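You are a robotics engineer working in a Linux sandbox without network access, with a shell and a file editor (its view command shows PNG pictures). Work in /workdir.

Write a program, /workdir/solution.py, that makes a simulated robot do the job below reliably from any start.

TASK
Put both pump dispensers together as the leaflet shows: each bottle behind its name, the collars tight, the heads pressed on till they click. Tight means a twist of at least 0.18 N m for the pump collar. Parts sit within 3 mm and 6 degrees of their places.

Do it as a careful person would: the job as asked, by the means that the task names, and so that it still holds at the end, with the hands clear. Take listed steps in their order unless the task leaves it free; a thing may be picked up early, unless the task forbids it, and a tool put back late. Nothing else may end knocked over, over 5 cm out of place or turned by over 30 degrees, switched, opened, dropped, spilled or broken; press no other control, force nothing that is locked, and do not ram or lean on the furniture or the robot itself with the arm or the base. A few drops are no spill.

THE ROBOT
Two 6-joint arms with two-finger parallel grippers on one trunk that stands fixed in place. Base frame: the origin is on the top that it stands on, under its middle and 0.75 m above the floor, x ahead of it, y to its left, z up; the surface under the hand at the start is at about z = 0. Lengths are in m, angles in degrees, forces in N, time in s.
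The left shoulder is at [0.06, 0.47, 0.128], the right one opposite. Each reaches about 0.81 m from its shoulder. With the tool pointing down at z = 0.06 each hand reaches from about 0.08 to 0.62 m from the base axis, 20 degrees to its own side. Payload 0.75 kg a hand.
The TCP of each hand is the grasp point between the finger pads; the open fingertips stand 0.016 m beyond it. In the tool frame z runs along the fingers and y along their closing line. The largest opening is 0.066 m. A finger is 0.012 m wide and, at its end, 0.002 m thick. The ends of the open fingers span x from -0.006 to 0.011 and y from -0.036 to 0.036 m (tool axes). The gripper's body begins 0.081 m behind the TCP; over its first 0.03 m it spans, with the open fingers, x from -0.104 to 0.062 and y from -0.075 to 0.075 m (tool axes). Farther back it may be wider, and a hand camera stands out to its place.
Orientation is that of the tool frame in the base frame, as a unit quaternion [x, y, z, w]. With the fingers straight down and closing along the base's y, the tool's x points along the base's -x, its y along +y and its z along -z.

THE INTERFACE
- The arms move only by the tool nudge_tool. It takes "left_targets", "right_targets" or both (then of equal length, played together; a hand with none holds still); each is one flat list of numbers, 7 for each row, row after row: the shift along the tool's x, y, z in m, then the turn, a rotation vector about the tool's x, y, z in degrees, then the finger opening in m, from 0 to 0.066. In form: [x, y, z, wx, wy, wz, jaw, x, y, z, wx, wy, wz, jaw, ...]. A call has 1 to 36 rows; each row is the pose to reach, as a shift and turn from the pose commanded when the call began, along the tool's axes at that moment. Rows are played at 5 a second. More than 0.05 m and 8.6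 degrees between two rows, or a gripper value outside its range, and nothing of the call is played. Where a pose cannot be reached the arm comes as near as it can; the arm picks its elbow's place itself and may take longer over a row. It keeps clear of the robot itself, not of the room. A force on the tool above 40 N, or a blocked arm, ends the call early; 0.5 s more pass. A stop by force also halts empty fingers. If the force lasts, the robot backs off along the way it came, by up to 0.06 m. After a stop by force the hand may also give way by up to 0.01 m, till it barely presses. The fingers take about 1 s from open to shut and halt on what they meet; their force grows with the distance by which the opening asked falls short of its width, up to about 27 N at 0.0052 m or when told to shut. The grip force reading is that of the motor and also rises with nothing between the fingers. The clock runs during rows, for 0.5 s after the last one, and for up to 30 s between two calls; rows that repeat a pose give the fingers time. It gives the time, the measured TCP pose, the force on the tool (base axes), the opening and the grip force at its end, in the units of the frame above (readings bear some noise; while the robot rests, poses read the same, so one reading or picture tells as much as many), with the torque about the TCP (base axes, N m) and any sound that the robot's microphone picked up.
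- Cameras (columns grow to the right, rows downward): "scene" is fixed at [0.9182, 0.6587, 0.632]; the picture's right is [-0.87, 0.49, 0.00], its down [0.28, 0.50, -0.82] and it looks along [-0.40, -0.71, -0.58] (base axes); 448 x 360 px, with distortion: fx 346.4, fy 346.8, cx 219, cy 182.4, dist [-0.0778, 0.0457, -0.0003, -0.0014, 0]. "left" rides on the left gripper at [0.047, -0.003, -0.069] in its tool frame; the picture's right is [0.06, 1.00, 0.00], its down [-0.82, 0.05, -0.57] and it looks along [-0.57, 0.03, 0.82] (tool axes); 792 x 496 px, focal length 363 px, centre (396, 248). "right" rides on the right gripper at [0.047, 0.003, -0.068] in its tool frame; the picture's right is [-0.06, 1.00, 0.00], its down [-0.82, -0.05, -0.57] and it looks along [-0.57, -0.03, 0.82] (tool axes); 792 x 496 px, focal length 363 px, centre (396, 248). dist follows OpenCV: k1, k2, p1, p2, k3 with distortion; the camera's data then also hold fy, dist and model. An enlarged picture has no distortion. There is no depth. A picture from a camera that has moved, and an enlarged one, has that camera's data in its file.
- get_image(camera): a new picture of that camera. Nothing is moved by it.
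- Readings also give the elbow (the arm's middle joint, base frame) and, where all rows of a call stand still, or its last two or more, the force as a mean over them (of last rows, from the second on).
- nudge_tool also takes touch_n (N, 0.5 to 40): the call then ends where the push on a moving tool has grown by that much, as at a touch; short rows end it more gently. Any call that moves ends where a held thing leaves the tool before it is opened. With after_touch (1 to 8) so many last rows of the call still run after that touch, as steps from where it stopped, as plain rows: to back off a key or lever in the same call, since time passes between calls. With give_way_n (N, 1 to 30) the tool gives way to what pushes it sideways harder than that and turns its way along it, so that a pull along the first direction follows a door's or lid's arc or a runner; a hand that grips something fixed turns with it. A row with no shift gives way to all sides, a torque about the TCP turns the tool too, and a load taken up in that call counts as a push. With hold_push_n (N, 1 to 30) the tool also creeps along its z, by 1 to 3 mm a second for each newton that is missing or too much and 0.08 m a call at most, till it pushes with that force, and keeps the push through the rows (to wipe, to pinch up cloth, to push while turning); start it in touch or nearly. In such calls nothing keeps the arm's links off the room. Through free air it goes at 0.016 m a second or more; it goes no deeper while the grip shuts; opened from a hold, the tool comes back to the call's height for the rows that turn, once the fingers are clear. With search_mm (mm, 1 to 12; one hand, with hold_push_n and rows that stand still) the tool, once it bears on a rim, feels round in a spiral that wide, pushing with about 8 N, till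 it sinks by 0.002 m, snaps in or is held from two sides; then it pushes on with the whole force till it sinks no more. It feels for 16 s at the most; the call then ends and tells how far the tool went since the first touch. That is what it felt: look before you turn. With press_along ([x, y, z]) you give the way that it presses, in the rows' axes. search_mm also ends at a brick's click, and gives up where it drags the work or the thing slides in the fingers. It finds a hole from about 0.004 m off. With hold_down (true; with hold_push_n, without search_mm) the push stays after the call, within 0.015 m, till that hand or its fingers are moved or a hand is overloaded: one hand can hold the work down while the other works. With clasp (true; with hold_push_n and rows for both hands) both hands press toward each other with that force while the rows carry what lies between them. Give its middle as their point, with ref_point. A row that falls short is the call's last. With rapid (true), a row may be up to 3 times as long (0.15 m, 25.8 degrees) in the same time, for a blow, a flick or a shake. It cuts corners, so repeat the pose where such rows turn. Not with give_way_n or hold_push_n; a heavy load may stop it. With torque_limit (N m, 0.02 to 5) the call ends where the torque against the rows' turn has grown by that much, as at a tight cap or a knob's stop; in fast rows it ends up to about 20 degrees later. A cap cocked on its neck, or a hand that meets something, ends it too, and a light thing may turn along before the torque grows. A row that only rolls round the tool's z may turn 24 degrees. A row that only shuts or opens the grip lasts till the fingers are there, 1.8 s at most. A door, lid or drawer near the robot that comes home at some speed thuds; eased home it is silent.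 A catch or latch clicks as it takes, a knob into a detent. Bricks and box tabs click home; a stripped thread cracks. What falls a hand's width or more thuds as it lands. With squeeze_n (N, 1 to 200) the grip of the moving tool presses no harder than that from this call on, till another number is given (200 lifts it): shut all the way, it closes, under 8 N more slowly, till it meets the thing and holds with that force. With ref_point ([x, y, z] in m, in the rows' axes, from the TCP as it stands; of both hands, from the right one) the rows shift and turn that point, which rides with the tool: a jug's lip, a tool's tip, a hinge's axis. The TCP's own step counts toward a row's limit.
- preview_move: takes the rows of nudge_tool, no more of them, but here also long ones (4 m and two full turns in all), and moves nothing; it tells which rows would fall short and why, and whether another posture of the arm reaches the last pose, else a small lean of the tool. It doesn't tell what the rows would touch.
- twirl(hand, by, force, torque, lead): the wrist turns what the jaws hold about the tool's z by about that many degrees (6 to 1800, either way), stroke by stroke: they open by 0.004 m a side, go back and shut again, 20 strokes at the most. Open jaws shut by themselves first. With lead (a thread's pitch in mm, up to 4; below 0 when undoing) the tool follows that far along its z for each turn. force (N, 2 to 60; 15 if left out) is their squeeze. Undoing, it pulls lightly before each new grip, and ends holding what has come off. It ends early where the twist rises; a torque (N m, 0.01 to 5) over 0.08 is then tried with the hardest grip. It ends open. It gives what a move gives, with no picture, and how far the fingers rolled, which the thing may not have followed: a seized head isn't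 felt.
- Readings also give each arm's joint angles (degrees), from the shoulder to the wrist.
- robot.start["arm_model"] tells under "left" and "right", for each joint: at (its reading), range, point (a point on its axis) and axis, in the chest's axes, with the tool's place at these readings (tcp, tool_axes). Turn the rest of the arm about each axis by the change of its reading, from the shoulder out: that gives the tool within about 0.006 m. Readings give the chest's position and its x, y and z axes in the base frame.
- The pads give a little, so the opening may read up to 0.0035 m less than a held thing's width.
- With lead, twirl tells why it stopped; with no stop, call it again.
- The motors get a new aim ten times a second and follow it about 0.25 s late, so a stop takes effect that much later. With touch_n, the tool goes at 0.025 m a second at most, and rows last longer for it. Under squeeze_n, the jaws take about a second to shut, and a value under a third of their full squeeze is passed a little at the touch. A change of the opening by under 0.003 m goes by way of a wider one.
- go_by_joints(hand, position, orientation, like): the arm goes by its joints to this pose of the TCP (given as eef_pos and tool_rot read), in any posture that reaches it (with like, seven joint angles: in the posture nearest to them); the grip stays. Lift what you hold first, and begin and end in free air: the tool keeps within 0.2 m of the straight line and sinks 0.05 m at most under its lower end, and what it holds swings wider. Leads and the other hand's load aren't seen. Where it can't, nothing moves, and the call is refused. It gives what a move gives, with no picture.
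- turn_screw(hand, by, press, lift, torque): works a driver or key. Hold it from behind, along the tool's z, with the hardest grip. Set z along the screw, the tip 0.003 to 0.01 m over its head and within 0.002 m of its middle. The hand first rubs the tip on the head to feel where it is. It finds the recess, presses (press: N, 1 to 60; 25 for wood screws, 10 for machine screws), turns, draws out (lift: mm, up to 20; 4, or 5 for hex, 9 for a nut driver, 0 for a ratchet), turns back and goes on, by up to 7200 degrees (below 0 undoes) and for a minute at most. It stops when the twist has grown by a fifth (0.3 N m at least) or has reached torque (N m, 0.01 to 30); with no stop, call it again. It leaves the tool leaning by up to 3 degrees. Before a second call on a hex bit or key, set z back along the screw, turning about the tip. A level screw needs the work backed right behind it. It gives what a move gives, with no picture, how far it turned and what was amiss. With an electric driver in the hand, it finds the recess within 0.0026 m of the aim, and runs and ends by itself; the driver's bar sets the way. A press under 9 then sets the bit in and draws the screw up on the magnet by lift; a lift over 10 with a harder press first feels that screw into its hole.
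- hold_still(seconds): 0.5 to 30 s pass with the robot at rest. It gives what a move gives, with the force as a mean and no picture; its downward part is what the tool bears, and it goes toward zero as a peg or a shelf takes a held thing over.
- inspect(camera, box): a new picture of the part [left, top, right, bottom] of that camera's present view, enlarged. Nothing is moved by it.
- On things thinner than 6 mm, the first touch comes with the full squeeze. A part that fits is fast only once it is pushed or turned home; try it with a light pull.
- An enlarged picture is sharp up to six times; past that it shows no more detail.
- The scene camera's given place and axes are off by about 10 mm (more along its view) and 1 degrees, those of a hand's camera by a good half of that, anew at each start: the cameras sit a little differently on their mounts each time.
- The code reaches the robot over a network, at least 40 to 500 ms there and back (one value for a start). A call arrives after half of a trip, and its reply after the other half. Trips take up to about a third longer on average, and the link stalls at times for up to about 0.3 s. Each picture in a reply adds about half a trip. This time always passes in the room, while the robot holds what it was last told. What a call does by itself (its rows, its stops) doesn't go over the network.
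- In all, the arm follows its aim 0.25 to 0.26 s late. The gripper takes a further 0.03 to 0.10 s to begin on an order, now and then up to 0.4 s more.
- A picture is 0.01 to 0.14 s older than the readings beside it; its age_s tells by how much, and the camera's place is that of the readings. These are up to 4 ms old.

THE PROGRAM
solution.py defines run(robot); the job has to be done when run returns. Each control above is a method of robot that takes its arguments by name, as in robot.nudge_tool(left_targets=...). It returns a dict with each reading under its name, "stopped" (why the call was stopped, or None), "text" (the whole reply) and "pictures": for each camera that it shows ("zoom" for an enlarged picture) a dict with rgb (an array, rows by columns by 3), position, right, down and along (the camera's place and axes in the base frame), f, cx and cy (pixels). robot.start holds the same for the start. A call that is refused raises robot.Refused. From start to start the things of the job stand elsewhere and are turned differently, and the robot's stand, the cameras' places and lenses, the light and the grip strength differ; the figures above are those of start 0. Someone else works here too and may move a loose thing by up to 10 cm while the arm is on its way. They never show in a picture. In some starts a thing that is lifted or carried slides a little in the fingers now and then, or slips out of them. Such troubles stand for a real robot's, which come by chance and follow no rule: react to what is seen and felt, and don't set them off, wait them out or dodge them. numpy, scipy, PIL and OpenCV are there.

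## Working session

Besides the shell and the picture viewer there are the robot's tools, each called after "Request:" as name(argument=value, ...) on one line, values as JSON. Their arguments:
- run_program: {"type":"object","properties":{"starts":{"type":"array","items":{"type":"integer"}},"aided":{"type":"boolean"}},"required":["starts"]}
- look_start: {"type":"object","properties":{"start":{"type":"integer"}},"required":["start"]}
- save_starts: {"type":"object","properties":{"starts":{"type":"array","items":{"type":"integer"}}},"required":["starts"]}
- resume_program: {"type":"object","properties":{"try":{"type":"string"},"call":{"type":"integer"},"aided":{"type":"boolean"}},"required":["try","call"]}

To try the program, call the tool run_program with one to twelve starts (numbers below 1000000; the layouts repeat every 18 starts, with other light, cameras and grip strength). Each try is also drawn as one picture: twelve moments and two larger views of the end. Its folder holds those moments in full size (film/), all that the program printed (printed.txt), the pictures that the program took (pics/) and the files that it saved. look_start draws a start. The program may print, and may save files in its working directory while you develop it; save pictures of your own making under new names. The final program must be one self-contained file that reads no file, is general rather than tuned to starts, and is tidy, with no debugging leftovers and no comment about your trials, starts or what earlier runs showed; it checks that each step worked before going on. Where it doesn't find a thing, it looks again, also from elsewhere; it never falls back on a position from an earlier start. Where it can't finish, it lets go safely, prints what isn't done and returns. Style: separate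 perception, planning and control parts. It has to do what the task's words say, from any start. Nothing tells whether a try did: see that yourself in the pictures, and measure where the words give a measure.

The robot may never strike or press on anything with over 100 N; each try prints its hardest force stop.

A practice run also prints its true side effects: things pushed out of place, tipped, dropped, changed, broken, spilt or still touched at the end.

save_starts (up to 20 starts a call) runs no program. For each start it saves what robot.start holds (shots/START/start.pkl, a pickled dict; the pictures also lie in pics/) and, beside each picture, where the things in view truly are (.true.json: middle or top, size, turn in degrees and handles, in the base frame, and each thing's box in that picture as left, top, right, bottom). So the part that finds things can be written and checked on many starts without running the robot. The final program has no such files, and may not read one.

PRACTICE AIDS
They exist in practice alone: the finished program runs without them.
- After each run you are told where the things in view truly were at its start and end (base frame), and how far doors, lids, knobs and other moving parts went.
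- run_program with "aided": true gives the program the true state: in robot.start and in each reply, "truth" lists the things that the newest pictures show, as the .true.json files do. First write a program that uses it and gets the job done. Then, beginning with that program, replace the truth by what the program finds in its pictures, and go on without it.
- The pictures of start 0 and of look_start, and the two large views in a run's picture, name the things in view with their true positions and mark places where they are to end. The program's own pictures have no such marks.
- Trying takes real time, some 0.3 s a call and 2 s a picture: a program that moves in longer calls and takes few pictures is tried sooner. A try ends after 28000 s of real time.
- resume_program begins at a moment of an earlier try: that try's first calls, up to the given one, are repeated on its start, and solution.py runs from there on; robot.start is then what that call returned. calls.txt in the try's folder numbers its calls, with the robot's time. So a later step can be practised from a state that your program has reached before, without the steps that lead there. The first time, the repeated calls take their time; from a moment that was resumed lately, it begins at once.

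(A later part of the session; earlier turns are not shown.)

```bash
cd /workdir/dev && cat src/f_perception.py src/g_planning.py
```

```text
# --------------------------------------------------------------------------
# Perception: the hand cameras, and finding things with them
# --------------------------------------------------------------------------

ARM_ERRORS = np.array([1.5, 1.2, 1.5, 3, 3, 2.5, 1, 1, 1, 0.4, 0.4, 0.4, 2])


def eye_of(picture):
    axes = np.array([picture["right"], picture["down"], picture["along"]], float).T
    return Pose(1000 * np.asarray(picture["position"]), Rotation.from_matrix(axes).as_matrix())


def likely_poses(view, shape, poses, shifts, step, keep):
    """The most promising of all these poses at all these shifts."""
    scores = np.array([scan(view, shape, pose, shifts, 1.1 * step) for pose in poses])
    return [poses[scores[:, i].argmax()].shifted(shifts[i]) for i in best_apart(shifts, scores.max(0), keep, 2.1 * step)]


def locate(view, shape, guess, span, sigmas, turns=(0,), step=None, keep=3):
    """The best match within `span` mm of a guess, at any of some turns about the vertical."""
    step = step or max(1.0, span / 14)
    shifts = grid((span, step), (span, step), (min(sigmas[2], 3 * step), 3 * step))
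    reaches = np.geomspace(np.clip(1.2 * step * view.scale_at(guess.p), 3, 9), 1.5, 6)
    starts = likely_poses(view, shape, [guess.turned(angle) for angle in turns], shifts, step, keep)
    return best_of([refine([(view, shape)], start, stiffness(sigmas), start.raised(guess.p[2] - start.p[2]), reaches)
                    for start in starts])


def tint(view, points):
    """The shares of red, green and blue where these points show."""
    colour = sample(view.smooth, view.project(points)[None])[0].mean(0) + 1
    return colour / colour.sum()


def scene_view(robot, point, span):
    """An enlarged picture of the surroundings of a point, by the scene camera."""
    whole = View(robot.start["pictures"]["scene"], eye_of(robot.start["pictures"]["scene"]))
    middle, half = whole.project(point), span * whole.scale_at(point)
    box = np.clip([middle - half, middle + half], 0, whole.size - 1)
    picture = robot.inspect(camera="scene", box=np.int32(box).ravel().tolist())["pictures"]["zoom"]
    return View(picture, eye_of(picture))


def name_contrast(view, holder):
    """The holder's turn that faces the camera, and the tint on its first pocket there less that on its second."""
    facing = 0 if (holder.inverse() @ view.eye.p)[0] > 0 else 180
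    match = locate(view, HOLDER, holder, 48, (20, 20, 12, 2, 2, 3), (-3, 0, 3), step=2)
    first, second = (tint(view, match.pose.turned(facing) @ (NAME_PLATE + (0, y, 0))) for y in (-POCKET_Y, POCKET_Y))
    return facing, (first - second) * (match.score > 0.45)


class HandCamera:
    """A hand's camera. It learns where it sits on the hand, and how far the arm's readings are off."""

    def __init__(self, robot, arm):
        self.robot, self.arm = robot, arm
        self.mount = self.told_mount = arm.pose.inverse() @ eye_of(robot.start["pictures"][arm.side])
        self.sightings = []

    def picture(self):
        picture = self.robot.get_image(camera=self.arm.side)["pictures"][self.arm.side]
        self.arm.joints = self.arm.nominal.joints(eye_of(picture) @ self.told_mount.inverse())
        return picture

    def view(self):
        view = View(self.picture(), self.arm.pose @ self.mount)
        for way in (-1, 1):
            view.mask(self.arm.pose @ np.delete(finger_corners(self.arm.gap, way), 5, 0), 3)
        return view

    def find_mount(self, shots):
        """Fits the camera's place to the fingers' edges, given (picture, gap) pairs; tells how well they match."""
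        sights = [(View(picture, self.told_mount), finger_edges(gap)) for picture, gap in shots]
        shifts = grid((11, 1), (11, 1), (24, 2)) @ self.told_mount.R.T
        scores = sum(scan(view, shape, Pose(), shifts, 1.0, most=70) for view, shape in sights)
        prior = stiffness([4, 4, 9, 0.5, 0.5, 0.5], self.told_mount.R)
        match = max((refine(sights, Pose(shifts[i]), prior, Pose(), reaches=(9, 6, 4, 3, 2, 2))
                     for i in best_apart(shifts, scores, 4, 2.5)), key=lambda match: match.score)
        self.mount = match.pose.inverse() @ self.told_mount
        return match.score

    def add_sighting(self, name, height, match):
        """Fits the arm's errors so that things seen from several places lie still and level; tells this one's pose."""
        spread = np.linalg.inv(match.info / 4 + 1e-4 * np.eye(6)) + np.diag(np.repeat([0.3, 0.07], 3) ** 2)
        self.sightings.append((name, height, self.arm.joints, self.arm.pose.inverse() @ match.pose,
                               np.linalg.cholesky(np.linalg.inv(spread)).T))
        level, places = {}, [self.arm.nominal.pose(sighting[2]).p for sighting in self.sightings]
        for key, z, joints, seen, _ in self.sightings:
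            level[key] = (self.arm.model.pose(joints) @ seen).standing(z)

        def unpack(x):
            steps = x[len(ARM_ERRORS):].reshape(-1, 3)
            return (Kinematics(self.arm.side, x[:len(ARM_ERRORS)]),
                    {key: pose.stepped((dx, dy, 0, 0, 0, angle)) for (key, pose), (dx, dy, angle) in zip(level.items(), steps)})

        def misfit(x):
            model, poses = unpack(x)
            rows = [x[:len(ARM_ERRORS)] / ARM_ERRORS]
            for (key, _, joints, seen, trust), told in zip(self.sightings, places):
                tool = model.pose(joints)
                rows += [trust @ (tool @ seen).step_from(poses[key]), (tool.p - told) / 6]
            return np.concatenate(rows)

        first = np.concatenate([self.arm.model.errors, np.zeros(3 * len(level))])
        fit = least_squares(lambda change: misfit(first + change), 0 * first, loss="soft_l1", f_scale=2, ftol=1e-3)
        self.arm.model, poses = unpack(first + fit.x)
        return poses


class Bench:
    """What one hand has seen of the things, in its own arm's reckoning."""

    def __init__(self, camera, assembly):
        self.camera, self.arm, self.assembly = camera, camera.arm, assembly
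        self.side, self.inward = self.arm.side, -SIDES[self.arm.side]
        self.tray = self.holder = self.names = None
        self.bottle_tints = []
        self.loose = {}             # the poses of the parts that wait for their turn
        self.load = None            # the kind of part that is in the fingers
        self.held = None            # its pose in the tool's frame
        self.offset = np.zeros(3)   # how far the next seat lies beside the pocket's axis

    def seat(self, kind):
        return (self.holder @ self.assembly.seat(self.side, kind)).upright().shifted(self.offset)

    def bulks(self, without=None):
        """Points on each of the things that stand about."""
        return ([self.tray @ stand_bulk(kind, self.inward) for kind in STANDS if kind is not without]
                + [pose @ kind.bulk for kind, pose in self.loose.items() if kind is not without]
                + ([self.holder @ self.assembly.bulk()] if self.holder and without is not HOLDER else []))

    def bulk(self, without=None):
        return np.vstack(self.bulks(without))

    def floor_at(self, point):
        place = (self.tray.inverse() @ point)[:2] * (1, self.inward)
        return TRAY_TOP if np.all((place > TRAY_LOW) & (place < TRAY_HIGH)) else 0.0

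    def see_tray(self, guess, span, turns):
        """Looks for the laden tray, and learns the arm's errors by it."""
        homes = {kind: home_on_tray(kind, self.inward) for kind in KINDS}
        laden = Shape([tray_shape(self.inward)]
                      + [Placed(kind.shape, home) for kind, home in homes.items() if kind is not SPRING], 3.5)
        view = self.camera.view()
        match = locate(view, laden, guess, span, (15, 15, 10, 3, 3, 4), turns, step=min(span / 9, 4))
        if match.score > 0.4:
            body = match.pose @ column(14, 30, 60)
            if view.shows(body).all():
                self.bottle_tints.append(tint(view, body))
            self.tray = self.camera.add_sighting("tray", TRAY_TOP, match)["tray"]
            self.loose = {kind: self.tray @ home for kind, home in homes.items()}
        return match.score > 0.4

    def search_holder(self):
        """The likeliest pose of the holder anywhere between the trays, or None."""
        view, shape = self.camera.view(), self.assembly.shape()
        yaw = self.holder.yaw if self.holder else 0
        turns, least = (range(-42, 43, 6), 0.4) if self.assembly.parts() else (range(-90, 90, 6), 0.5)
        match = best_of([locate(view, shape, Pose((x, y, 0), about_z(yaw)), 60, (20, 20, 2, 1, 1, 6), turns, step=3, keep=1)
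                         for x in (410, 530, 650) for y in (-120, 0, 120)])
        pose = Pose(match.pose.p * (1, 1, 0), about_z(yaw + wrap(match.pose.yaw - yaw, 180)))
        return pose if match.score > least else None

    def see_holder(self, view, span):
        """Follows the holder within `span` mm; tells the match, or None if too little of it shows."""
        shape, guess = self.assembly.shape(), self.holder.standing(0)
        if len(view.outline(shape, guess)[0]) < 100:
            return None
        match = locate(view, shape, guess, span, (span / 2, span / 2, 1.5, 0.5, 0.5, 2),
                       grid((span / 3, 3))[:, 0], keep=3 if span > 5 else 1)
        if match.score < (0.28 if self.assembly.parts() else 0.5):
            raise HolderMoved("the holder has moved")
        self.holder = match.pose
        return match

    def level_by_holder(self):
        """Learns the arm's errors where the work is done, and looks for names on the holder's near side."""
        view = self.camera.view()
        match = self.see_holder(view, 24)
        self.names = name_contrast(view, self.holder)
        if match:
            poses = self.camera.add_sighting(len(self.camera.sightings), 0, match)
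            self.holder = list(poses.values())[-1]

    def see_part(self, kind, span, angle):
        """Follows a loose part within `span` mm and an angle; tells whether it is there."""
        view = self.camera.view()
        view.covers = [Placed(tray_shape(self.inward), self.tray), Placed(self.assembly.shape(), self.holder)]
        view.covers += [Placed(other.shape, pose) for other, pose in self.loose.items() if other is not kind]
        turns = range(0, 360, 20) if kind is SPRING else grid((angle, 4))[:, 0] if kind.period else (0,)
        match = locate(view, kind.shape, self.loose[kind], span, (6, 6, 1.2, 1, 1, 8 if len(turns) > 1 else 2), turns)
        there = match.score > 0.27 and np.linalg.norm(match.pose.p - self.loose[kind].p) < 1.3 * span + 2
        if there:
            self.loose[kind] = match.pose
        return there

    def search_part(self, kind):
        """Looks for a part far around the place where it was last known; tells whether it found it."""
        view = self.camera.view()
        for points in self.bulks(kind):
            view.mask(points, 1)
        turns = range(0, 360, 60) if kind is SPRING else range(0, kind.period or 1, 8)
        guess = self.loose[kind].standing(TRAY_TOP + kind.home[2])
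        match = locate(view, kind.shape, guess, 140, (9, 9, 5, 1, 1, 8), turns, step=max(1.5, kind.width / 12), keep=8)
        if match.score > 0.35:
            pose, middle = match.pose.upright(), UP * kind.height / 2
            at_home = level_length(pose.p - (self.tray @ home_on_tray(kind, self.inward)).p) < 8
            floor = self.floor_at(pose.p) + kind.home[2] * at_home
            self.loose[kind] = Pose(view.on_plane(view.project(pose @ middle), floor + middle[2]) - middle, pose.R)
        return match.score > 0.35

    def note_grip(self, kind):
        """The part is now in the middle between the fingers."""
        held = self.arm.pose.inverse() @ self.loose.pop(kind)
        self.load, self.held = kind, held.shifted((0, -(held @ (UP * kind.grip))[1], 0))

    def note_release(self):
        self.loose[self.load] = self.arm.pose @ self.held
        self.load = self.held = None

    def holds(self):
        return self.load is not None and abs(self.arm.gap + 1 - self.load.width) < 4

    def see_held(self):
        """Finds how the part now sits in the fingers; gives the view, with the part as a cover."""
        kind, view, tool = self.load, self.camera.view(), self.arm.pose
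        if not self.holds():
            raise Trouble(f"the {kind.name} is not in the fingers")
        guess, pinch = tool @ self.held, tool @ PINCH

        def drawn(start):
            prior = stiffness((1.2, 0.4, 1.2, 1, 3, 3), tool.R, pinch - start.p)
            return refine([(view, kind.shape)], start, prior, reaches=(7, 5, 3.5, 2.5, 2, 1.5))

        tipped = [(guess @ Pose(R=about_z(spin))).swung(tip * tool.R[:, 1], pinch)
                  for tip, spin in grid((24, 6), (18 * bool(kind.period), 6))]
        slid = best_of([drawn(start) for start in
                        likely_poses(view, kind.shape, tipped, grid((9, 1), (0, 1), (9, 1)) @ tool.R.T, 1, 2)])
        match = drawn(guess)
        match = slid if slid.score > 1.15 * match.score else match
        self.held = tool.inverse() @ match.pose
        return view.covered_by(Placed(kind.shape, match.pose))

    def see_seat(self, span):
        """Finds the held part, the holder, and the top of the part that the held one goes into or over."""
        view = self.see_held()
        self.see_holder(view, span)
        if self.load in GUIDES:
            self.see_axis(view, GUIDES[self.load])
        if self.load is HEAD and self.rise(HEAD, self.arm.pose @ self.held) > HEAD.entry - 1:
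            self.see_stem(view)

    def rest_of(self, kind):
        return Placed(self.assembly.shape(without=(self.side, kind)), self.holder)

    def see_axis(self, view, guide):
        match, top = self.match_fitted(view, guide, (2, 2, 0.5, 1, 1, 1)), UP * guide.height
        if match.count > 40 and match.score > 0.25:
            self.offset = (match.pose @ top - self.holder @ self.assembly.seat(self.side, guide) @ top) * (1, 1, 0)

    def see_stem(self, view):
        """Moves the seat from the axis to the tip of the piston, which may lean."""
        seat, top = self.seat(PISTON), UP * PISTON.height
        match = refine([(view.covered_by(self.rest_of(PISTON)), PISTON.shape)], seat,
                       stiffness((0.4, 0.4, 0.4, 2, 2, 1), pivot=UP * 5), reaches=(8, 6, 4, 3, 2, 1.5))
        self.offset = self.offset + (match.pose @ top - seat @ top) * (1, 1, 0)

    def match_fitted(self, view, kind, sigmas):
        """Matches a part near its seat, as far as the rest of the assembly lets it show."""
        view, seat = view.covered_by(self.rest_of(kind)), self.holder @ self.assembly.seat(self.side, kind)
        foot = self.holder @ self.assembly.seat(self.side, PISTON).p
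        turns = grid(*[(9 * (kind in (PISTON, HEAD)), 3)] * 2, (10 * (kind is HEAD), 10))
        starts = likely_poses(view, kind.shape, [seat.swung(rotvec, foot) for rotvec in turns],
                              grid((sigmas[0], 1), (sigmas[1], 1), (sigmas[2], 1.5)), 1, 3)
        return best_of([refine([(view, kind.shape)], start, stiffness(sigmas, pivot=UP * kind.height),
                               reaches=(6, 4, 3, 2, 1.5)) for start in [seat.shifted(self.offset)] + starts])

    def see_fitted(self, kind):
        """The pose of a part that has been let go on its seat, or None if it does not show there."""
        view = self.camera.view()
        match = self.match_fitted(view, kind, (3, 3, 9, 2, 2, 2))
        if match.score < 0.35:
            self.see_holder(view, 20)
            match = self.match_fitted(view, kind, (3, 3, 9, 2, 2, 2))
        if kind is HEAD:
            self.see_axis(view, COLLAR)
        return match.pose if match.score > 0.3 else None

    def rise(self, kind, pose):
        """How far a part stands over its seat."""
        return (self.holder.inverse() @ pose.p)[2] - POCKET_FLOOR - kind.seat


# --------------------------------------------------------------------------
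# Planning: grips that can be reached and leave room for the hand
# --------------------------------------------------------------------------

WORK_PLACE = Pose((445, -5, 0))


def box_corners(low, high):
    return np.array(list(itertools.product(*zip(low, high))), float)


HAND_BODY = [box_corners((-104, -35, -130), (30, 35, -81)), box_corners((-35, -70, -111), (25, 70, -69)),
             box_corners((25, -22, -111), (64, 22, -62))]
BODY_FACES = [ConvexHull(corners).equations for corners in HAND_BODY]
FINGER_FACES = ConvexHull(finger_corners(0, 1)).equations


def pinching(point, axes):
    """The tool's pose with the middle of its fingertips at a point."""
    return Pose(point - axes @ PINCH, axes)


def room_for_hand(tool, gap, bulk):
    """About how far the hand stays from these points, and its body from the trays."""
    local = tool.inverse() @ bulk
    beside = np.column_stack([local[:, 0], np.abs(local[:, 1]) - gap / 2, local[:, 2]])
    gaps = [(points @ faces[:, :3].T + faces[:, 3]).max(1).min()
            for points, faces in [(beside, FINGER_FACES)] + [(local, faces) for faces in BODY_FACES]]
    return min(*gaps, (tool @ np.vstack(HAND_BODY))[:, 2].min() - TRAY_TOP)


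def room_for_arm(model, tool):
    """About how far the arm and the hand stay from the strip behind the work, where the leaflet stands."""
    elbow, wrist = model.chain(model.joints(tool))[1][2:4]
    links = np.vstack([along(model.shoulder + UP * 35, elbow + UP * 35, 8), elbow, along(elbow, wrist, 8)])
    rooms = []
    for points, radius in ((links, 30), (tool @ np.vstack(HAND_BODY), 0)):
        x, y, z = points.T
        rooms.append(np.max([z - 265, 0.95 * (x - 345) + 0.32 * z, np.abs(y + 35) - 295], axis=0).min() - radius)
    return min(rooms)


def shortfall(value, wanted):
    return max(0.0, wanted - value)


def clear_of(bulk, tool, hanging=0.0):
    """The pose, raised till the hand and what hangs from it pass over all that stands near."""
    top = bulk[level_length(bulk - tool.p) < 65, 2].max(initial=TRAY_TOP)
    tool = tool.raised(shortfall(tool.p[2], top + 33 + hanging))
    while room_for_hand(tool, JAW_OPEN, bulk) < 20:
        tool = tool.raised(10)
    return tool


def plan_route(model, start, goal, bulk, hanging):
    """Poses that lead up, across and down to a goal, no higher than the things on the way ask for."""
    step = goal.step_from(start)
    count = 2 + int(max(level_length(step) / 32, np.linalg.norm(step[3:]) / 25))
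    poses = [clear_of(bulk, start.stepped(step * share * (1, 1, 0, 1, 1, 1)).raised(min(step[2], 0) * share), hanging)
             for share in np.linspace(0, 1, count)]
    heights = [pose.p[2] for pose in poses] + [goal.p[2]]
    ramps = [max(height - 35 * max(abs(i - k) - 1, 0) for k, height in enumerate(heights)) for i in range(count)]
    return [model.eased(pose.raised(height - pose.p[2])) for pose, height in zip(poses, ramps)] + [goal]


def plan_look(model, mount, point, swerve, distance, bulk):
    """A tool pose whose camera shows a point from above, turned by about `swerve` from the arm's own heading."""
    sight, options = mount.p + about_y(-23) @ UP * distance, []
    for change, tilt in itertools.product(range(-45, 46, 15), range(-10, 36, 5)):
        axes = tool_axes(model.heading_to(point) + swerve + change, tilt)
        tool = clear_of(bulk, Pose(point - axes @ sight, axes))
        options.append((abs(change) / 5 + tilt / 3 + 2 * shortfall(model.margin(tool), 20)
                        + 4 * shortfall(room_for_arm(model, tool), 35), tool))
    return min(options, key=lambda option: option[0])[1]


def plan_fit(model, kind, held, seat):
    """The best turn on its seat for a part that is held so, and what speaks against it."""
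    def askew(angle):
        return abs(wrap(bearing((seat.turned(angle) @ held.inverse()).R[:, 1]) - 90 - model.heading_to(seat.p)))

    angle = min(np.arange(0, 360, kind.period or 10), key=askew)
    above = seat.turned(angle).raised(max(45, 120 - kind.seat) if kind is not BOTTLE else 60) @ held.inverse()
    return angle, askew(angle) / 8 + 2 * shortfall(model.margin(above), 15)


def plan_grip(model, kind, pose, seat, bulk, gap):
    """The tool's axes for taking a standing part."""
    point, options = pose @ (UP * kind.grip), []
    for tilt, swerve in itertools.product((16, 22, 28, 34, 40), range(-90, 91, 15)):
        tool = pinching(point, tool_axes(model.heading_to(point) + swerve, tilt))
        if min(model.margin(tool), model.margin(tool.raised(60))) > 0:
            cost = (abs(tilt - 22) / 2 + abs(swerve) / 7 + 0.5 * shortfall(model.joints(tool)[2], 62)
                    + 4 * shortfall(min(room_for_hand(tool, gap, bulk), room_for_arm(model, tool)), 12)
                    + plan_fit(model, kind, tool.inverse() @ pose, seat)[1])
            options.append((cost, tool.R))
    if not options:
        raise Trouble(f"the {kind.name} is out of reach")
    return min(options, key=lambda option: option[0])[1]


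def plan_stroke(model, point, bulk, gap):
    """The tool's axes, step by step, for the longest clockwise turn about the vertical through a point."""
    def possible(axes):
        tool = pinching(point, axes)
        return model.margin(tool) > 14 and min(room_for_hand(tool, gap, bulk), room_for_arm(model, tool)) > 8

    for tilt in (20, 26, 32):
        before, after = (list(itertools.takewhile(possible, (tool_axes(model.heading_to(point) + way * swerve, tilt)
                                                             for swerve in range(2, 70, 4)))) for way in (1, -1))
        if len(before + after) > 15:
            return before[::-1] + after
    raise Trouble("there is no room to turn the collar")


@dataclass
class Handle:
    """A grip by which the holder can be slid."""
    tool: Pose          # in the holder's frame
    width: float
    retreat: np.ndarray
    cost: float

    @property
    def gap(self):
        return min(self.width + 22, JAW_OPEN)


def holder_handles(assembly):
    """Across both middle walls or on a single wall where pockets are empty, else on the bottles' bodies."""
    filled = [assembly.pockets[side].p[1] for side, kinds in assembly.fitted.items() if kinds]
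    low, wall = POCKET_TOP - 9, (POCKET_IN + POCKET_OUT) / 2
    if not filled:
        for tilt in range(20, 56, 5):
            yield Handle(pinching(UP * low, tool_axes(0, tilt)), 2 * (POCKET_Y - POCKET_IN), UP * 40, 0)
    for y, heading in itertools.product((-POCKET_Y, POCKET_Y), (-90, 0, 90)):
        if y in filled:
            for tilt in (55, 62, 70):
                yield Handle(pinching(np.array([0, y, POCKET_TOP + 26]), tool_axes(heading, tilt)), 50,
                             about_z(heading) @ (-60, 0, 25), 20)
        else:
            for way, tilt in itertools.product((-1, 1), range(20, 51, 6)):
                point = about_z(heading) @ (0, way * wall, low) + (0, y, 0)
                yield Handle(pinching(point, tool_axes(heading, tilt)), POCKET_OUT - POCKET_IN, UP * 40, 40)


def plan_slide(models, assembly, holder, goal, bulk):
    """The side, the handle and the share of the way by which the holder is best brought toward a goal."""
    step, options, own = goal.step_from(holder), [], assembly.bulk()
    tall = np.vstack([own[own[:, 2] > 100], -UP * 100])
    for (side, model), handle in itertools.product(models.items(), holder_handles(assembly)):
        def possible(share):
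            tool, clear = (holder.stepped(step * share) @ handle.tool.shifted(way) for way in (0, handle.retreat))
            return all(model.margin(pose) > 3 and np.abs(model.joints(pose)[[3, 5]]).max() < 125
                       and min(room_for_hand(pose, handle.gap, bulk), room_for_arm(model, pose)) > 3
                       for pose in (tool, clear))

        if room_for_hand(handle.tool, handle.gap, tall) > 5:
            shares = list(itertools.takewhile(possible, np.linspace(0, 1, 11)))
            if len(shares) > 1:
                lever = abs(np.cross(unit(step[:3]), holder.R @ (handle.tool @ PINCH))[2])
                options.append((handle.cost + 0.5 * lever - 200 * shares[-1]
                                + shortfall(model.margin(holder @ handle.tool), 25), side, handle, shares[-1]))
    if not options:
        raise Trouble("the holder cannot be gripped where it stands")
    return min(options, key=lambda option: option[0])[1:]
```

```bash
cd /workdir/dev && cat src/h_arm.py src/j_job.py
```

```text
# --------------------------------------------------------------------------
# Control: moving a soft arm with friction in its joints
# --------------------------------------------------------------------------

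ROW_SHIFT, ROW_TURN, ROWS_PER_CALL = 48.0, 8.3, 36
JOINT_STIFFNESS = np.radians([43, 265, 227, 78, 37, 10.4])


class Arm:
    """One arm: where it is, where it has been told to be, and the rows that move it."""

    def __init__(self, robot, side):
        self.robot, self.side = robot, side
        self.nominal, self.model = Kinematics(side), Kinematics(side)
        self.aim = None
        self.jaw = JAW_OPEN
        self.bias = np.zeros(6)
        self.heard = ""
        self.read(robot.start)

    @property
    def pose(self):
        return self.model.pose(self.joints)

    def read(self, reply):
        mirror = -SIDES[self.side]
        joints = np.delete(reply[f"{self.side}_joint angles"], 2) * [mirror, 1, 1, mirror, 1, mirror]
        told = Pose(1000 * np.asarray(reply[f"{self.side}_eef_pos"]),
                    Rotation.from_quat(reply[f"{self.side}_tool_rot"]).as_matrix())
        trust = 1 / np.repeat([0.1, 0.05], 3)
        slopes = self.nominal.jacobian(joints) * trust[:, None]
        self.joints = joints + np.linalg.solve(slopes.T @ slopes + np.eye(6) / 0.03 ** 2,
                                               slopes.T @ (trust * told.step_from(self.nominal.pose(joints))))
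        self.gap = 1000 * reply[f"{self.side}_finger_gap"]
        self.heard += " ".join(line for line in reply.get("text", "").splitlines() if line.startswith("heard"))
        self.force = np.asarray(reply[f"{self.side}_ft_force"], float)
        self.torque = np.asarray(reply[f"{self.side}_wrist_torque"], float)

    def lag(self, joints, ways=0):
        """How far each joint stays off its command: its sag under gravity, and friction against the way it moves."""
        tool, points, axes = self.nominal.chain(joints)
        load = sum(mass * np.cross(place - points, -UP) * (np.arange(6) < carriers)[:, None]
                   for mass, place, carriers in ((1.45, points[2], 2), (0.4, points[3], 3), (0.22, tool.p, 6)))
        sag = (load * axes).sum(1) * 0.00981 / JOINT_STIFFNESS
        return self.bias + sag - ways * (np.array([0.28, 0.4, 0.3, 0.09, 0.08, 0.22]) + 0.27 * np.abs(sag))

    def take_command(self):
        """Gives the arm a known command, from which all later rows are reckoned."""
        self.bias = np.zeros(6)
        self.aim = np.clip(self.joints - self.lag(self.joints), JOINT_LOW - 5, JOINT_HIGH)
        command = self.nominal.pose(self.aim)
        self.read(self.robot.go_by_joints(hand=self.side, position=(command.p / 1000).tolist(),
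                                          orientation=Rotation.from_matrix(command.R).as_quat().tolist()))

    def rows_between(self, start, end):
        step = self.nominal.pose(end).step_from(self.nominal.pose(start))
        if np.linalg.norm(step[:3]) < ROW_SHIFT and np.linalg.norm(step[3:]) < ROW_TURN:
            return [end]
        return self.rows_between(start, (start + end) / 2) + self.rows_between((start + end) / 2, end)

    def play(self, aims, rest=0, **options):
        """Plays joint commands, each in as many rows as it needs, and then `rest` rows that stand still."""
        track = [self.aim]
        for aim in np.clip(aims, JOINT_LOW - 5, JOINT_HIGH + 1.5):
            track += self.rows_between(track[-1], aim)
        track = track[1:] + track[-1:] * rest
        while track:
            back, rows = self.nominal.pose(self.aim).inverse(), []
            for aim in track[:ROWS_PER_CALL]:
                step = back @ self.nominal.pose(aim)
                if np.linalg.norm(rotvec_of(step.R)) > 170:
                    break
                rows.append([*step.p / 1000, *rotvec_of(step.R), np.clip(self.jaw / 1000, 0, 0.066)])
            reply = self.robot.nudge_tool(**{f"{self.side}_targets": np.ravel(rows).tolist()}, **options)
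            self.read(reply)
            self.aim, track = track[len(rows) - 1], track[len(rows):]
            if "commanded pose is now" in reply["text"]:
                self.take_command()
            if reply["stopped"]:
                raise Stopped(f"a move was stopped ({reply['stopped']})")

    def strain(self, joints, force):
        """How far the joints must be commanded beyond their places for the fingertips to press with a force."""
        return np.degrees(np.dot(force, self.model.jacobian(joints, PINCH)[:3])) / 1000 / JOINT_STIFFNESS

    def aims_through(self, poses, speed, force):
        """Joint commands that draw the tool along straight lines through the poses, at `speed` mm a row."""
        path, start = [self.joints], self.pose
        for pose in poses:
            step = pose.step_from(start)
            count = max(np.linalg.norm(step[:3]) / speed, np.linalg.norm(step[3:]) / 7)
            path += [self.model.joints(start.stepped(step * share)) for share in np.linspace(0, 1, int(count) + 2)[1:]]
            start = pose
        aims, ways = [], np.zeros(6)
        for before, joints in zip(path, path[1:]):
            ways = np.clip(ways + (joints - before) / 0.08, -1, 1)
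            aims.append(joints - self.lag(joints, ways) + self.strain(joints, force))
        return aims

    def go(self, *poses, speed=38.0, jaw=None, rest=1, force=(0, 0, 0), **options):
        if self.model.margin(poses[-1]) < -8:
            raise Trouble(f"the {self.side} arm does not reach that far")
        self.jaw = self.jaw if jaw is None else jaw
        self.play(self.aims_through(poses, speed, force), rest, **options)

    def set_jaw(self, jaw, **options):
        """Opens or shuts the fingers, with the arm slack where it stands."""
        self.jaw = jaw
        self.play([self.joints - self.lag(self.joints)], rest=2 if jaw else 5, **options)

    def miss(self, goal, point=PINCH):
        """The shift of a point of the tool, and the turn, that are left to the goal."""
        return (goal @ Pose(point)).step_from(self.pose @ Pose(point))

    def drag(self, goal):
        """Takes the tool to a goal against the friction of what it holds."""
        self.go(goal, speed=10, force=5 * unit(self.miss(goal)[:3] * (1, 1, 0)))
        for _ in range(4):
            miss = self.miss(goal)
            if np.hypot(*miss[:2]) < 5 and abs(miss[5]) < 2.5:
                return
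            aim = self.aim + np.clip(self.model.joints(goal) - self.joints, -1.5, 1.5)
            self.play(np.linspace(self.aim, aim, 3)[1:], rest=1)

    def settle(self, goal, point=PINCH, across=0.7, height=1.2, angle=1.2, tries=8):
        """Brings a point of the tool exactly to its goal, moving as few joints as the tolerances allow."""
        trust = 1 / np.array([0.55 * across, 0.55 * across, height, angle, angle, angle])
        urge = np.zeros(6)
        for attempt in range(tries + 1):
            miss = self.miss(goal, point)
            there = np.hypot(*miss[:2]) < across and abs(miss[2]) < height and np.linalg.norm(miss[3:]) < 1.3 * angle
            if there or attempt == tries:
                return there
            slopes = self.model.jacobian(self.joints, point) * trust[:, None]
            for used in ([3], [4], [1], [3, 4], [1, 4], [1, 3], [3, 4, 5], [1, 3, 4, 5], [0, 3, 4, 5], [0, 1, 3, 4, 5],
                         [1, 2, 3, 4, 5], [0, 1, 2, 3, 4, 5]):
                change = np.zeros(6)
                change[used] = np.linalg.lstsq(slopes[:, used], miss * trust, rcond=None)[0]
                if np.linalg.norm(miss * trust - slopes @ change) < 0.95:
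                    break
            change /= max(1, np.abs(change).max() / 5)
            before, ways = self.joints, np.sign(change) * (np.abs(change) > 0.04)
            urge *= urge * ways > 0
            self.play([before + change - self.lag(before + change, ways) + urge], rest=1)
            moved = self.joints - before
            self.bias += 0.3 * (np.abs(moved) > 0.15) * (self.joints - self.aim - self.lag(self.joints, np.sign(moved)))
            stuck = moved * ways < 0.4 * np.abs(change)
            urge = np.where(stuck, np.clip(urge + 0.1 * ways + 0.3 * change, -0.8, 0.8), 0)


# --------------------------------------------------------------------------
# The job
# --------------------------------------------------------------------------

TRIES = 6


class Job:
    def __init__(self, robot):
        self.robot, self.assembly = robot, Assembly()
        self.hands = {side: Hand(robot, side, self.assembly) for side in SIDES}
        self.holder = self.home = None

    def free_hands(self):
        return [hand for hand in self.hands.values() if not hand.bench.load]

    def note_holder(self, pose):
        self.holder = pose.standing(0)
        for hand in self.hands.values():
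            hand.bench.holder = self.holder

    def find_holder(self):
        for hand in self.free_hands():
            pose = hand.find_holder()
            hand.park()
            if pose:
                return self.note_holder(pose)
        raise Trouble("the holder is not to be seen")

    def bring_holder(self, goal, distance=15, angle=12):
        """Slides the holder to a goal, in as many stages as the arms' reach asks for."""
        for attempt in range(TRIES):
            way = goal.step_from(self.holder)
            if level_length(way) < distance + 3 * attempt and abs(way[5]) < angle + attempt:
                return
            bulk = np.vstack([hand.bench.bulk(HOLDER) for hand in self.hands.values()])
            side, handle, share = plan_slide({hand.side: hand.arm.model for hand in self.free_hands()},
                                             self.assembly, self.holder, goal, bulk)
            hand = self.hands[side]
            try:
                hand.grip_holder(handle)
                self.home = self.home or self.holder
                hand.slide(handle, self.holder.stepped(way * share))
                self.note_holder(hand.bench.holder)
                hand.park()
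            except Trouble:
                hand.release()
                hand.park()
                self.find_holder()
        raise Trouble("the holder does not slide to its place")

    def read_names(self):
        """Gives each hand the pocket whose name plate has the colour of its bottle; else the leaflet's order holds."""
        right, left = (self.hands[side].bench for side in ("right", "left"))
        if right.bottle_tints and left.bottle_tints:
            wanted = unit(np.mean(right.bottle_tints, 0) - np.mean(left.bottle_tints, 0))
            far_side = name_contrast(scene_view(self.robot, self.holder.p, 150), self.holder)
            facing, contrast = max((far_side, right.names, left.names), key=lambda seen: abs(seen[1] @ wanted))
            if abs(contrast @ wanted) > 0.08:
                self.assembly.assign(facing, contrast @ wanted < 0)

    def insist(self, hand, step, *arguments):
        """Takes a step, and after any trouble sorts things out and takes it again."""
        for attempt in range(TRIES):
            try:
                step(*arguments)
                return hand.park()
            except Trouble as trouble:
                if attempt == TRIES - 1:
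                    raise
                if not hand.bench.holds():
                    hand.release()
                hand.park()
                if isinstance(trouble, HolderMoved):
                    self.find_holder()
                    self.bring_holder(WORK_PLACE)

    def work(self):
        for hand in self.hands.values():
            hand.wake()
        for hand in self.hands.values():
            hand.learn_mount()
            hand.survey_tray()
        self.find_holder()
        self.bring_holder(WORK_PLACE)
        for hand in self.hands.values():
            self.insist(hand, hand.size_up_holder)
        self.read_names()
        for kind, hand in itertools.product(KINDS, self.hands.values()):
            self.insist(hand, hand.add, kind)

    def clear_away(self):
        """Empties the hands, and slides the holder back to where it stood."""
        for hand in self.hands.values():
            if hand.bench.tray and (hand.bench.load or abs(hand.arm.pose.p[1]) < 250):
                hand.let_go()
                hand.park()
        if self.home:
            self.bring_holder(self.home, 22, 10)

    def undone(self):
        steps = [f"{hand.side} {kind.name}" for hand in self.hands.values() for kind in KINDS if kind not in hand.fitted]
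        return steps + [f"tightening the {hand.side} collar" for hand in self.hands.values() if not hand.tight]


def run(robot):
    job = Job(robot)
    try:
        job.work()
    except (Trouble, robot.Refused) as trouble:
        print(f"Cannot finish: {trouble}. Not done: {', '.join(job.undone())}.")
    try:
        job.clear_away()
    except (Trouble, robot.Refused) as trouble:
        print(f"Not cleared away: {trouble}.")
```

```bash
cd /workdir/dev && cat src/i_skills.py; cat x9.py
```

```text
# --------------------------------------------------------------------------
# Control: what one hand does with its tray and its dispenser
# --------------------------------------------------------------------------

GENTLE, FIRM = 14, 200
TIGHT = 0.25


class Hand:
    """An arm with its camera, and the steps that it can take."""

    def __init__(self, robot, side, assembly):
        self.side, self.inward, self.assembly = side, -SIDES[side], assembly
        self.arm = Arm(robot, side)
        self.camera = HandCamera(robot, self.arm)
        self.bench = Bench(self.camera, assembly)
        self.fitted = assembly.fitted[side]
        self.tight = False
        self.taken_at = None

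    # ---- getting about

    def over(self, x, outward, z, heading, tilt):
        """A tool pose that is given alike for both hands: y counts outward, the heading inward."""
        return Pose((x, -self.inward * outward, z), tool_axes(self.inward * heading, tilt))

    def travel(self, goal, jaw=None):
        hanging = self.bench.load.grip if self.bench.load else 0
        self.arm.go(*plan_route(self.arm.model, self.arm.pose, goal, self.bench.bulk(), hanging), jaw=jaw, rest=2)

    def look_at(self, point, swerve=0, distance=290):
        self.travel(plan_look(self.arm.model, self.camera.mount, point, swerve * self.inward, distance, self.bench.bulk()),
                    JAW_OPEN)

    def park(self):
        self.travel(self.over(450, 290, 260 if self.bench.load else 200, 25, 12))
        self.arm.take_command()

    def let_go(self):
        """Frees the fingers; a part that they hold goes back to where it was taken."""
        if self.bench.holds():
            self.travel(self.arm.model.eased(self.taken_at.raised(max(25, self.bench.load.grip))))
            self.arm.go(self.taken_at.raised(2), speed=8)
        self.release()

    def release(self):
        if self.bench.load:
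            self.bench.note_release()
        self.arm.set_jaw(min(self.arm.gap + 17, JAW_OPEN))

    # ---- finding things

    def wake(self):
        self.arm.take_command()
        self.arm.go(Pose((430, self.arm.pose.p[1], 250), tool_axes(0, 0)), self.over(450, 290, 250, 0, -10))

    def learn_mount(self):
        for x, heading in ((450, 60), (430, 90), (480, 30)):
            self.arm.go(self.over(x, 220, 200, heading, -5), jaw=12)
            shots = []
            for jaw in (12, 36, JAW_OPEN):
                self.arm.set_jaw(jaw)
                shots.append((self.camera.picture(), self.arm.gap))
            if self.camera.find_mount(shots) > 0.55:
                return
        raise Trouble(f"the {self.side} camera does not show its fingers")

    def survey_tray(self):
        """Finds the tray, and learns the arm's errors by looking at it from several places."""
        for x, outward in ((450, 290), (430, 230), (480, 350)):
            self.arm.go(self.over(x, outward, 250, 0, -10), jaw=JAW_OPEN, rest=2)
            if self.bench.see_tray(Pose((x - 10, -self.inward * (outward + 40), TRAY_TOP)), 110, range(-32, 33, 4)):
                break
        else:
            raise Trouble(f"the {self.side} tray is not to be seen")
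        for ahead, heading, tilt, distance in ((130, -30, 0, 270), (170, 15, 15, 330), (110, 65, -5, 280)):
            point, axes = self.bench.tray @ (ahead, 50 * self.inward, 20), tool_axes(self.inward * heading, tilt)
            self.arm.go(Pose(point - axes @ (self.camera.mount @ (UP * distance)), axes), rest=2)
            self.bench.see_tray(self.bench.tray, 18, (-2, 0, 2))

    def find_holder(self):
        """The holder's pose, once two looks in a row agree on it; None if they never do."""
        point, last = self.bench.holder.p if self.bench.holder else np.array([520.0, 0, 0]), None
        for swerve, elsewhere in zip((-20, 0, -30, 15, -10, 0), ((600, 0), (450, 0), (520, 90), (520, -90), (520, 0)) * 2):
            self.look_at(point, swerve, 330)
            pose = self.bench.search_holder()
            if pose and last and np.abs(pose.step_from(last)).max() < 5:
                return pose
            point, last = pose.p if pose else np.array([*elsewhere, 0.0]), pose
        return None

    def size_up_holder(self):
        self.look_at(self.bench.holder.p)
        self.bench.level_by_holder()

    def size_up_part(self, kind, swerve=0):
        """Looks at a part from where all of it shows; tells whether it is where it was last seen."""
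        self.look_at(self.bench.loose[kind] @ (UP * kind.height / 2), swerve, 200)
        return self.bench.see_part(kind, 10, 12)

    def find_part(self, kind):
        """Searches from several places, till the part shows at the same spot twice."""
        centre = self.bench.loose[kind].p * (1, 1, 0)
        for swerve, shift in ((0, (0, 0)), (-50, (0, 0)), (40, (0, 0)), (0, (70, 0)), (0, (0, 70)), (0, (0, -70))):
            self.look_at(centre + (*shift, 0), swerve, 280)
            if self.bench.search_part(kind) and self.size_up_part(kind, swerve / 2):
                return
        raise Trouble(f"the {kind.name} is not to be seen")

    # ---- taking a part

    def reach_for(self, kind):
        """Brings the open fingers round a part; tells whether it was where it was last seen."""
        arm, bench, gap = self.arm, self.bench, min(kind.width + 26, JAW_OPEN)
        if kind is BOTTLE and not self.size_up_part(kind):
            return False
        axes = plan_grip(arm.model, kind, bench.loose[kind], bench.seat(kind), bench.bulk(kind), gap)

        def grip():
            return pinching(bench.loose[kind] @ (UP * kind.grip), axes)

        self.travel(grip().raised(35), gap)
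        if not bench.see_part(kind, 12, 12 * (kind is HEAD)):
            return False
        arm.go(grip().raised(25), grip().raised(2), speed=15)
        if not bench.see_part(kind, 3, 0):
            return False
        arm.settle(grip(), across=1.0, height=0.9, angle=1.5)
        return True

    def take(self, kind):
        if not self.reach_for(kind):
            self.find_part(kind)
            if not self.reach_for(kind):
                raise Trouble(f"the {kind.name} does not stay where it was seen")
        self.arm.set_jaw(0, squeeze_n=FIRM if kind in (BOTTLE, COLLAR, HEAD) else GENTLE)
        self.bench.note_grip(kind)
        if not self.bench.holds():
            raise Trouble(f"the fingers missed the {kind.name}")
        self.taken_at = self.arm.pose
        self.arm.go(self.taken_at.raised(85 if kind is BARREL else 20), speed=10, rest=0)

    # ---- putting it in

    def holding_at(self, twist, height):
        """The tool's pose that has the held part at a height over its seat."""
        return self.bench.seat(self.bench.load).turned(twist).raised(height) @ self.bench.held.inverse()

    def line_up(self, kind, twist):
        """Brings the held part to the mouth of its seat; a long one hides that, so the first look is from aside."""
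        arm, bench = self.arm, self.bench
        clear = self.assembly.top(self.side) - kind.seat
        aside = np.array([-10, -75 * self.inward, -10]) * (kind.grip > 50)
        self.travel(arm.model.eased(self.holding_at(twist, clear + 22).shifted(aside)))
        bench.see_seat(20)
        arm.go(arm.model.eased(self.holding_at(twist, clear + 12)), self.holding_at(twist, clear + 4), speed=15)
        bench.see_seat(3)
        if clear > kind.entry + 8:
            if kind is COLLAR:
                arm.settle(self.holding_at(twist, clear + 4), bench.held.p, across=2, height=3, angle=2)
            arm.go(self.holding_at(twist, kind.entry + 4), speed=12)
            bench.see_seat(3)
        arm.settle(self.holding_at(twist, kind.entry + 3), bench.held @ (UP * 50 * (kind is BARREL)))

    def lower(self, twist, height):
        """Lowers the held part to a height over its seat, and stirs it where it catches; tells whether it got there."""
        goal, foot = self.holding_at(twist, height), self.bench.held.p
        self.arm.go(goal, speed=4)
        for radius in (1.5, 3.0):
            left = -self.arm.miss(goal, foot)[2]
            if left < 3.5:
                return True
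            circle = [about_z(angle) @ (radius, 0, left - 3) for angle in range(0, 361, 45)]
            self.arm.go(*[goal.shifted(shift).turned(2 * shift[1]) for shift in circle], goal, speed=4, force=-1.5 * UP)
        return self.arm.miss(goal, foot)[2] > -3.5

    def fit(self, kind):
        arm, bench = self.arm, self.bench
        twist = plan_fit(arm.model, kind, bench.held, bench.seat(kind))[0]
        self.line_up(kind, twist)
        for height in sorted({max(kind.entry - 7, kind.release), kind.release}, reverse=True):
            if not self.lower(twist, height):
                arm.go(self.holding_at(twist, kind.entry + 10), speed=6)
                if kind is BOTTLE:
                    self.let_go()
                raise Trouble(f"the {kind.name} does not go in")
        if kind is HEAD:
            self.press_on(twist)
        if not bench.holds():
            raise Trouble(f"the {kind.name} has left the fingers")
        arm.heard = ""
        self.release()
        arm.go(arm.pose.raised(30), speed=15, rest=2)
        if kind in HIDDEN and "thud" in arm.heard:
            raise Trouble(f"the {kind.name} fell beside the barrel")
        del bench.loose[kind]
        self.fitted.append(kind)

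    def centre(self, twist, height):
        """Brings the held head, and the piston's tip in it, onto the collar's axis."""
        self.bench.see_seat(3)
        self.arm.settle(self.holding_at(twist, height), self.bench.held.p, across=0.5, height=1.5, angle=0.8)

    def press_on(self, twist):
        self.arm.heard = ""
        self.centre(twist, HEAD.release)
        for push in (7, 11, 15, 19, 24):
            self.arm.go(self.holding_at(twist, 2), force=-push * UP, rest=3)
            if any(sound in self.arm.heard for sound in ("snap", "click")):
                self.arm.go(self.holding_at(twist, 0))
                return self.centre(twist, 0)
        self.arm.go(self.holding_at(twist, HEAD.entry + 10), speed=6)
        raise Trouble("the head does not click")

    def hover(self, kind, swerve):
        """Brings the open hand over a fitted part; with no swerve, a hand that is there stays as it is."""
        point = self.bench.seat(kind) @ (UP * (kind.release + kind.grip + 30))
        if swerve or level_length(self.arm.pose @ PINCH - point) > 20:
            self.travel(pinching(point, tool_axes(self.arm.model.heading_to(point) + swerve, 25)), JAW_OPEN)

    def check(self, kind, limit=3.5):
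        """Makes sure that a part sits on its seat, and gives its pose; if it does not, it counts as loose again."""
        for swerve in (0, -25, 25):
            self.hover(kind, swerve)
            pose = self.bench.see_fitted(kind)
            if pose and self.bench.rise(kind, pose) < limit:
                return pose
        self.fitted.remove(kind)
        self.bench.loose[kind] = pose or self.bench.seat(kind)
        raise Trouble(f"the {kind.name} does not sit in its place")

    def tighten(self):
        """Turns the collar stroke by stroke, till it is down and two strokes in a row have met the twist."""
        arm, bench, gap = self.arm, self.bench, COLLAR.width + 15
        pose, bulk = self.check(COLLAR, COLLAR.release + 4), bench.bulk()
        point = pose @ (UP * COLLAR.grip)
        stroke = plan_stroke(arm.model, point, bulk[level_length(bulk - point) > 35], gap)
        arm.go(arm.model.eased(pinching(point + UP * 20, stroke[len(stroke) // 2])), jaw=gap, rest=0)
        way_back, stops = stroke[:len(stroke) // 2:3], 0
        for _ in range(400 // len(stroke) + 4):
            arm.go(*[pinching(point, axes) for axes in way_back[::-1]], rest=2)
            pose = bench.see_fitted(COLLAR)
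            if not pose:
                raise Trouble("the collar does not show between the fingers")
            point, way_back = pose @ (UP * COLLAR.grip), stroke[::3]
            arm.settle(pinching(point, stroke[0]), across=1.2, height=2, angle=2, tries=3)
            arm.set_jaw(0, squeeze_n=20)
            try:
                arm.go(*[pinching(point, axes) for axes in stroke[1:]], force=-2 * UP, torque_limit=TIGHT)
                stops = 0
            except Stopped:
                way_back = [axes for axes in way_back if rotvec_of(axes @ arm.pose.R.T)[2] > -8]
                stops += 1
            arm.set_jaw(gap)
            self.tight = stops >= 2 and bench.rise(COLLAR, pose) < 3
            if self.tight:
                return arm.go(arm.model.eased(arm.pose.raised(35)), speed=15, rest=2)
        raise Trouble("the collar does not get tight")

    def add(self, kind):
        """Takes the leaflet's step for one part, from whatever state that part is in."""
        if kind not in self.fitted:
            if not self.bench.load:
                self.take(kind)
            self.fit(kind)
        if kind is COLLAR and not self.tight:
            self.tighten()
        if kind not in HIDDEN:
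            self.check(kind)

    # ---- sliding the holder

    def grip_holder(self, handle):
        arm, bench, clear = self.arm, self.bench, handle.tool.shifted(handle.retreat)
        self.travel(bench.holder @ clear, handle.gap)
        bench.see_holder(self.camera.view(), 20)
        arm.go(bench.holder @ clear, bench.holder @ handle.tool, speed=12)
        arm.settle(bench.holder @ handle.tool, across=2, height=2, angle=2, tries=3)
        arm.set_jaw(0, squeeze_n=FIRM)
        if abs(arm.gap + 1 - handle.width) > 4:
            raise Trouble("the fingers missed the holder")

    def slide(self, handle, goal):
        arm, bench = self.arm, self.bench
        hold = bench.holder.standing(0).inverse() @ arm.pose
        arm.drag(goal @ hold)
        bench.holder = (arm.pose @ hold.inverse()).standing(0)
        arm.set_jaw(handle.gap)
        arm.go(arm.pose.shifted(bench.holder.R @ handle.retreat), speed=15, rest=2)
        bench.see_holder(self.camera.view(), 30)



def tr(h):
    REC.get_image(camera='scene'); p=h.bench.seat(HEAD).p
    return ' '.join(k[0]+truth(k,p)[4:] for k in('piston','head'))
def report(h,tag):
    b=h.bench; pose=b.see_fitted(HEAD); s=b.seat(HEAD)
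    log('REPORT',tag,(s.inverse()@pose.p).round(1),rotvec_of(s.R.T@pose.R).round(1),tr(h)); return pose
def regrip(h,pose,axes,moves,tag,end=0.,soft=False,exact=True):
    a,b,kind=h.arm,h.bench,HEAD
    g=pinching(pose@(UP*HEAD.grip),axes); a.go(g.raised(25),g.raised(1),speed=15,jaw=48); a.settle(g,across=1.2,height=1.5,angle=1.5,tries=3)
    a.set_jaw(0,squeeze_n=FIRM); b.loose[HEAD]=pose; h.fitted.remove(HEAD); b.note_grip(HEAD); b.see_seat(3)
    def goal(lean,lift=0,twist=0): return h.holding_at(twist,lift).swung(np.array([0,lean,0.]),b.seat(PISTON).p)
    for force,poses in moves: a.go(*[goal(*p) for p in poses],speed=4,force=-force*UP,rest=3)
    if moves: log('REPORT     after moves',a.force,tr(h))
    a.go(goal(end),speed=4)
    if exact: b.see_seat(3); a.settle(goal(end),b.held.p,across=.5,height=.8,angle=.8)
    if soft: a.set_jaw(0,squeeze_n=1)
    h.release(); del b.loose[HEAD]; h.fitted.append(HEAD); a.go(a.pose.raised(30),speed=15,rest=2)
    return report(h,tag)
R={'press':[(6,[(0,)])],
   'back':[(5,[(-2,),(-4,)]),(2,[(-2,),(0,)])],
   'tap':[(0,[(-4,2)]),(5,[(-4,-2)]),(-1,[(-4,2)]),(5,[(-4,-2)]),(-1,[(-4,2)]),(5,[(-4,-2)])],
   'twist':[(4,[(-4,),(-4,0,20),(-4,0,-20),(-4,)])],
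   'hard':[(12,[(-1,),(-3,)]),(2,[(0,)])]}
def main(robot):
    job=resumed(robot)
    for h in job.hands.values():
        h.take(HEAD); h.fit(HEAD); axes=h.arm.pose.R; pose=report(h,'fit')
        robot.hold_still(seconds=25); pose=report(h,' waited')
        for name in (['back','twist','press'] if h.side=='right' else ['hard','tap','back']):
            pose=regrip(h,pose,axes,[],'tipped',5,exact=False)
            pose=regrip(h,pose,axes,R[name],name)
            robot.hold_still(seconds=8); pose=report(h,' waited')
        h.park()
```

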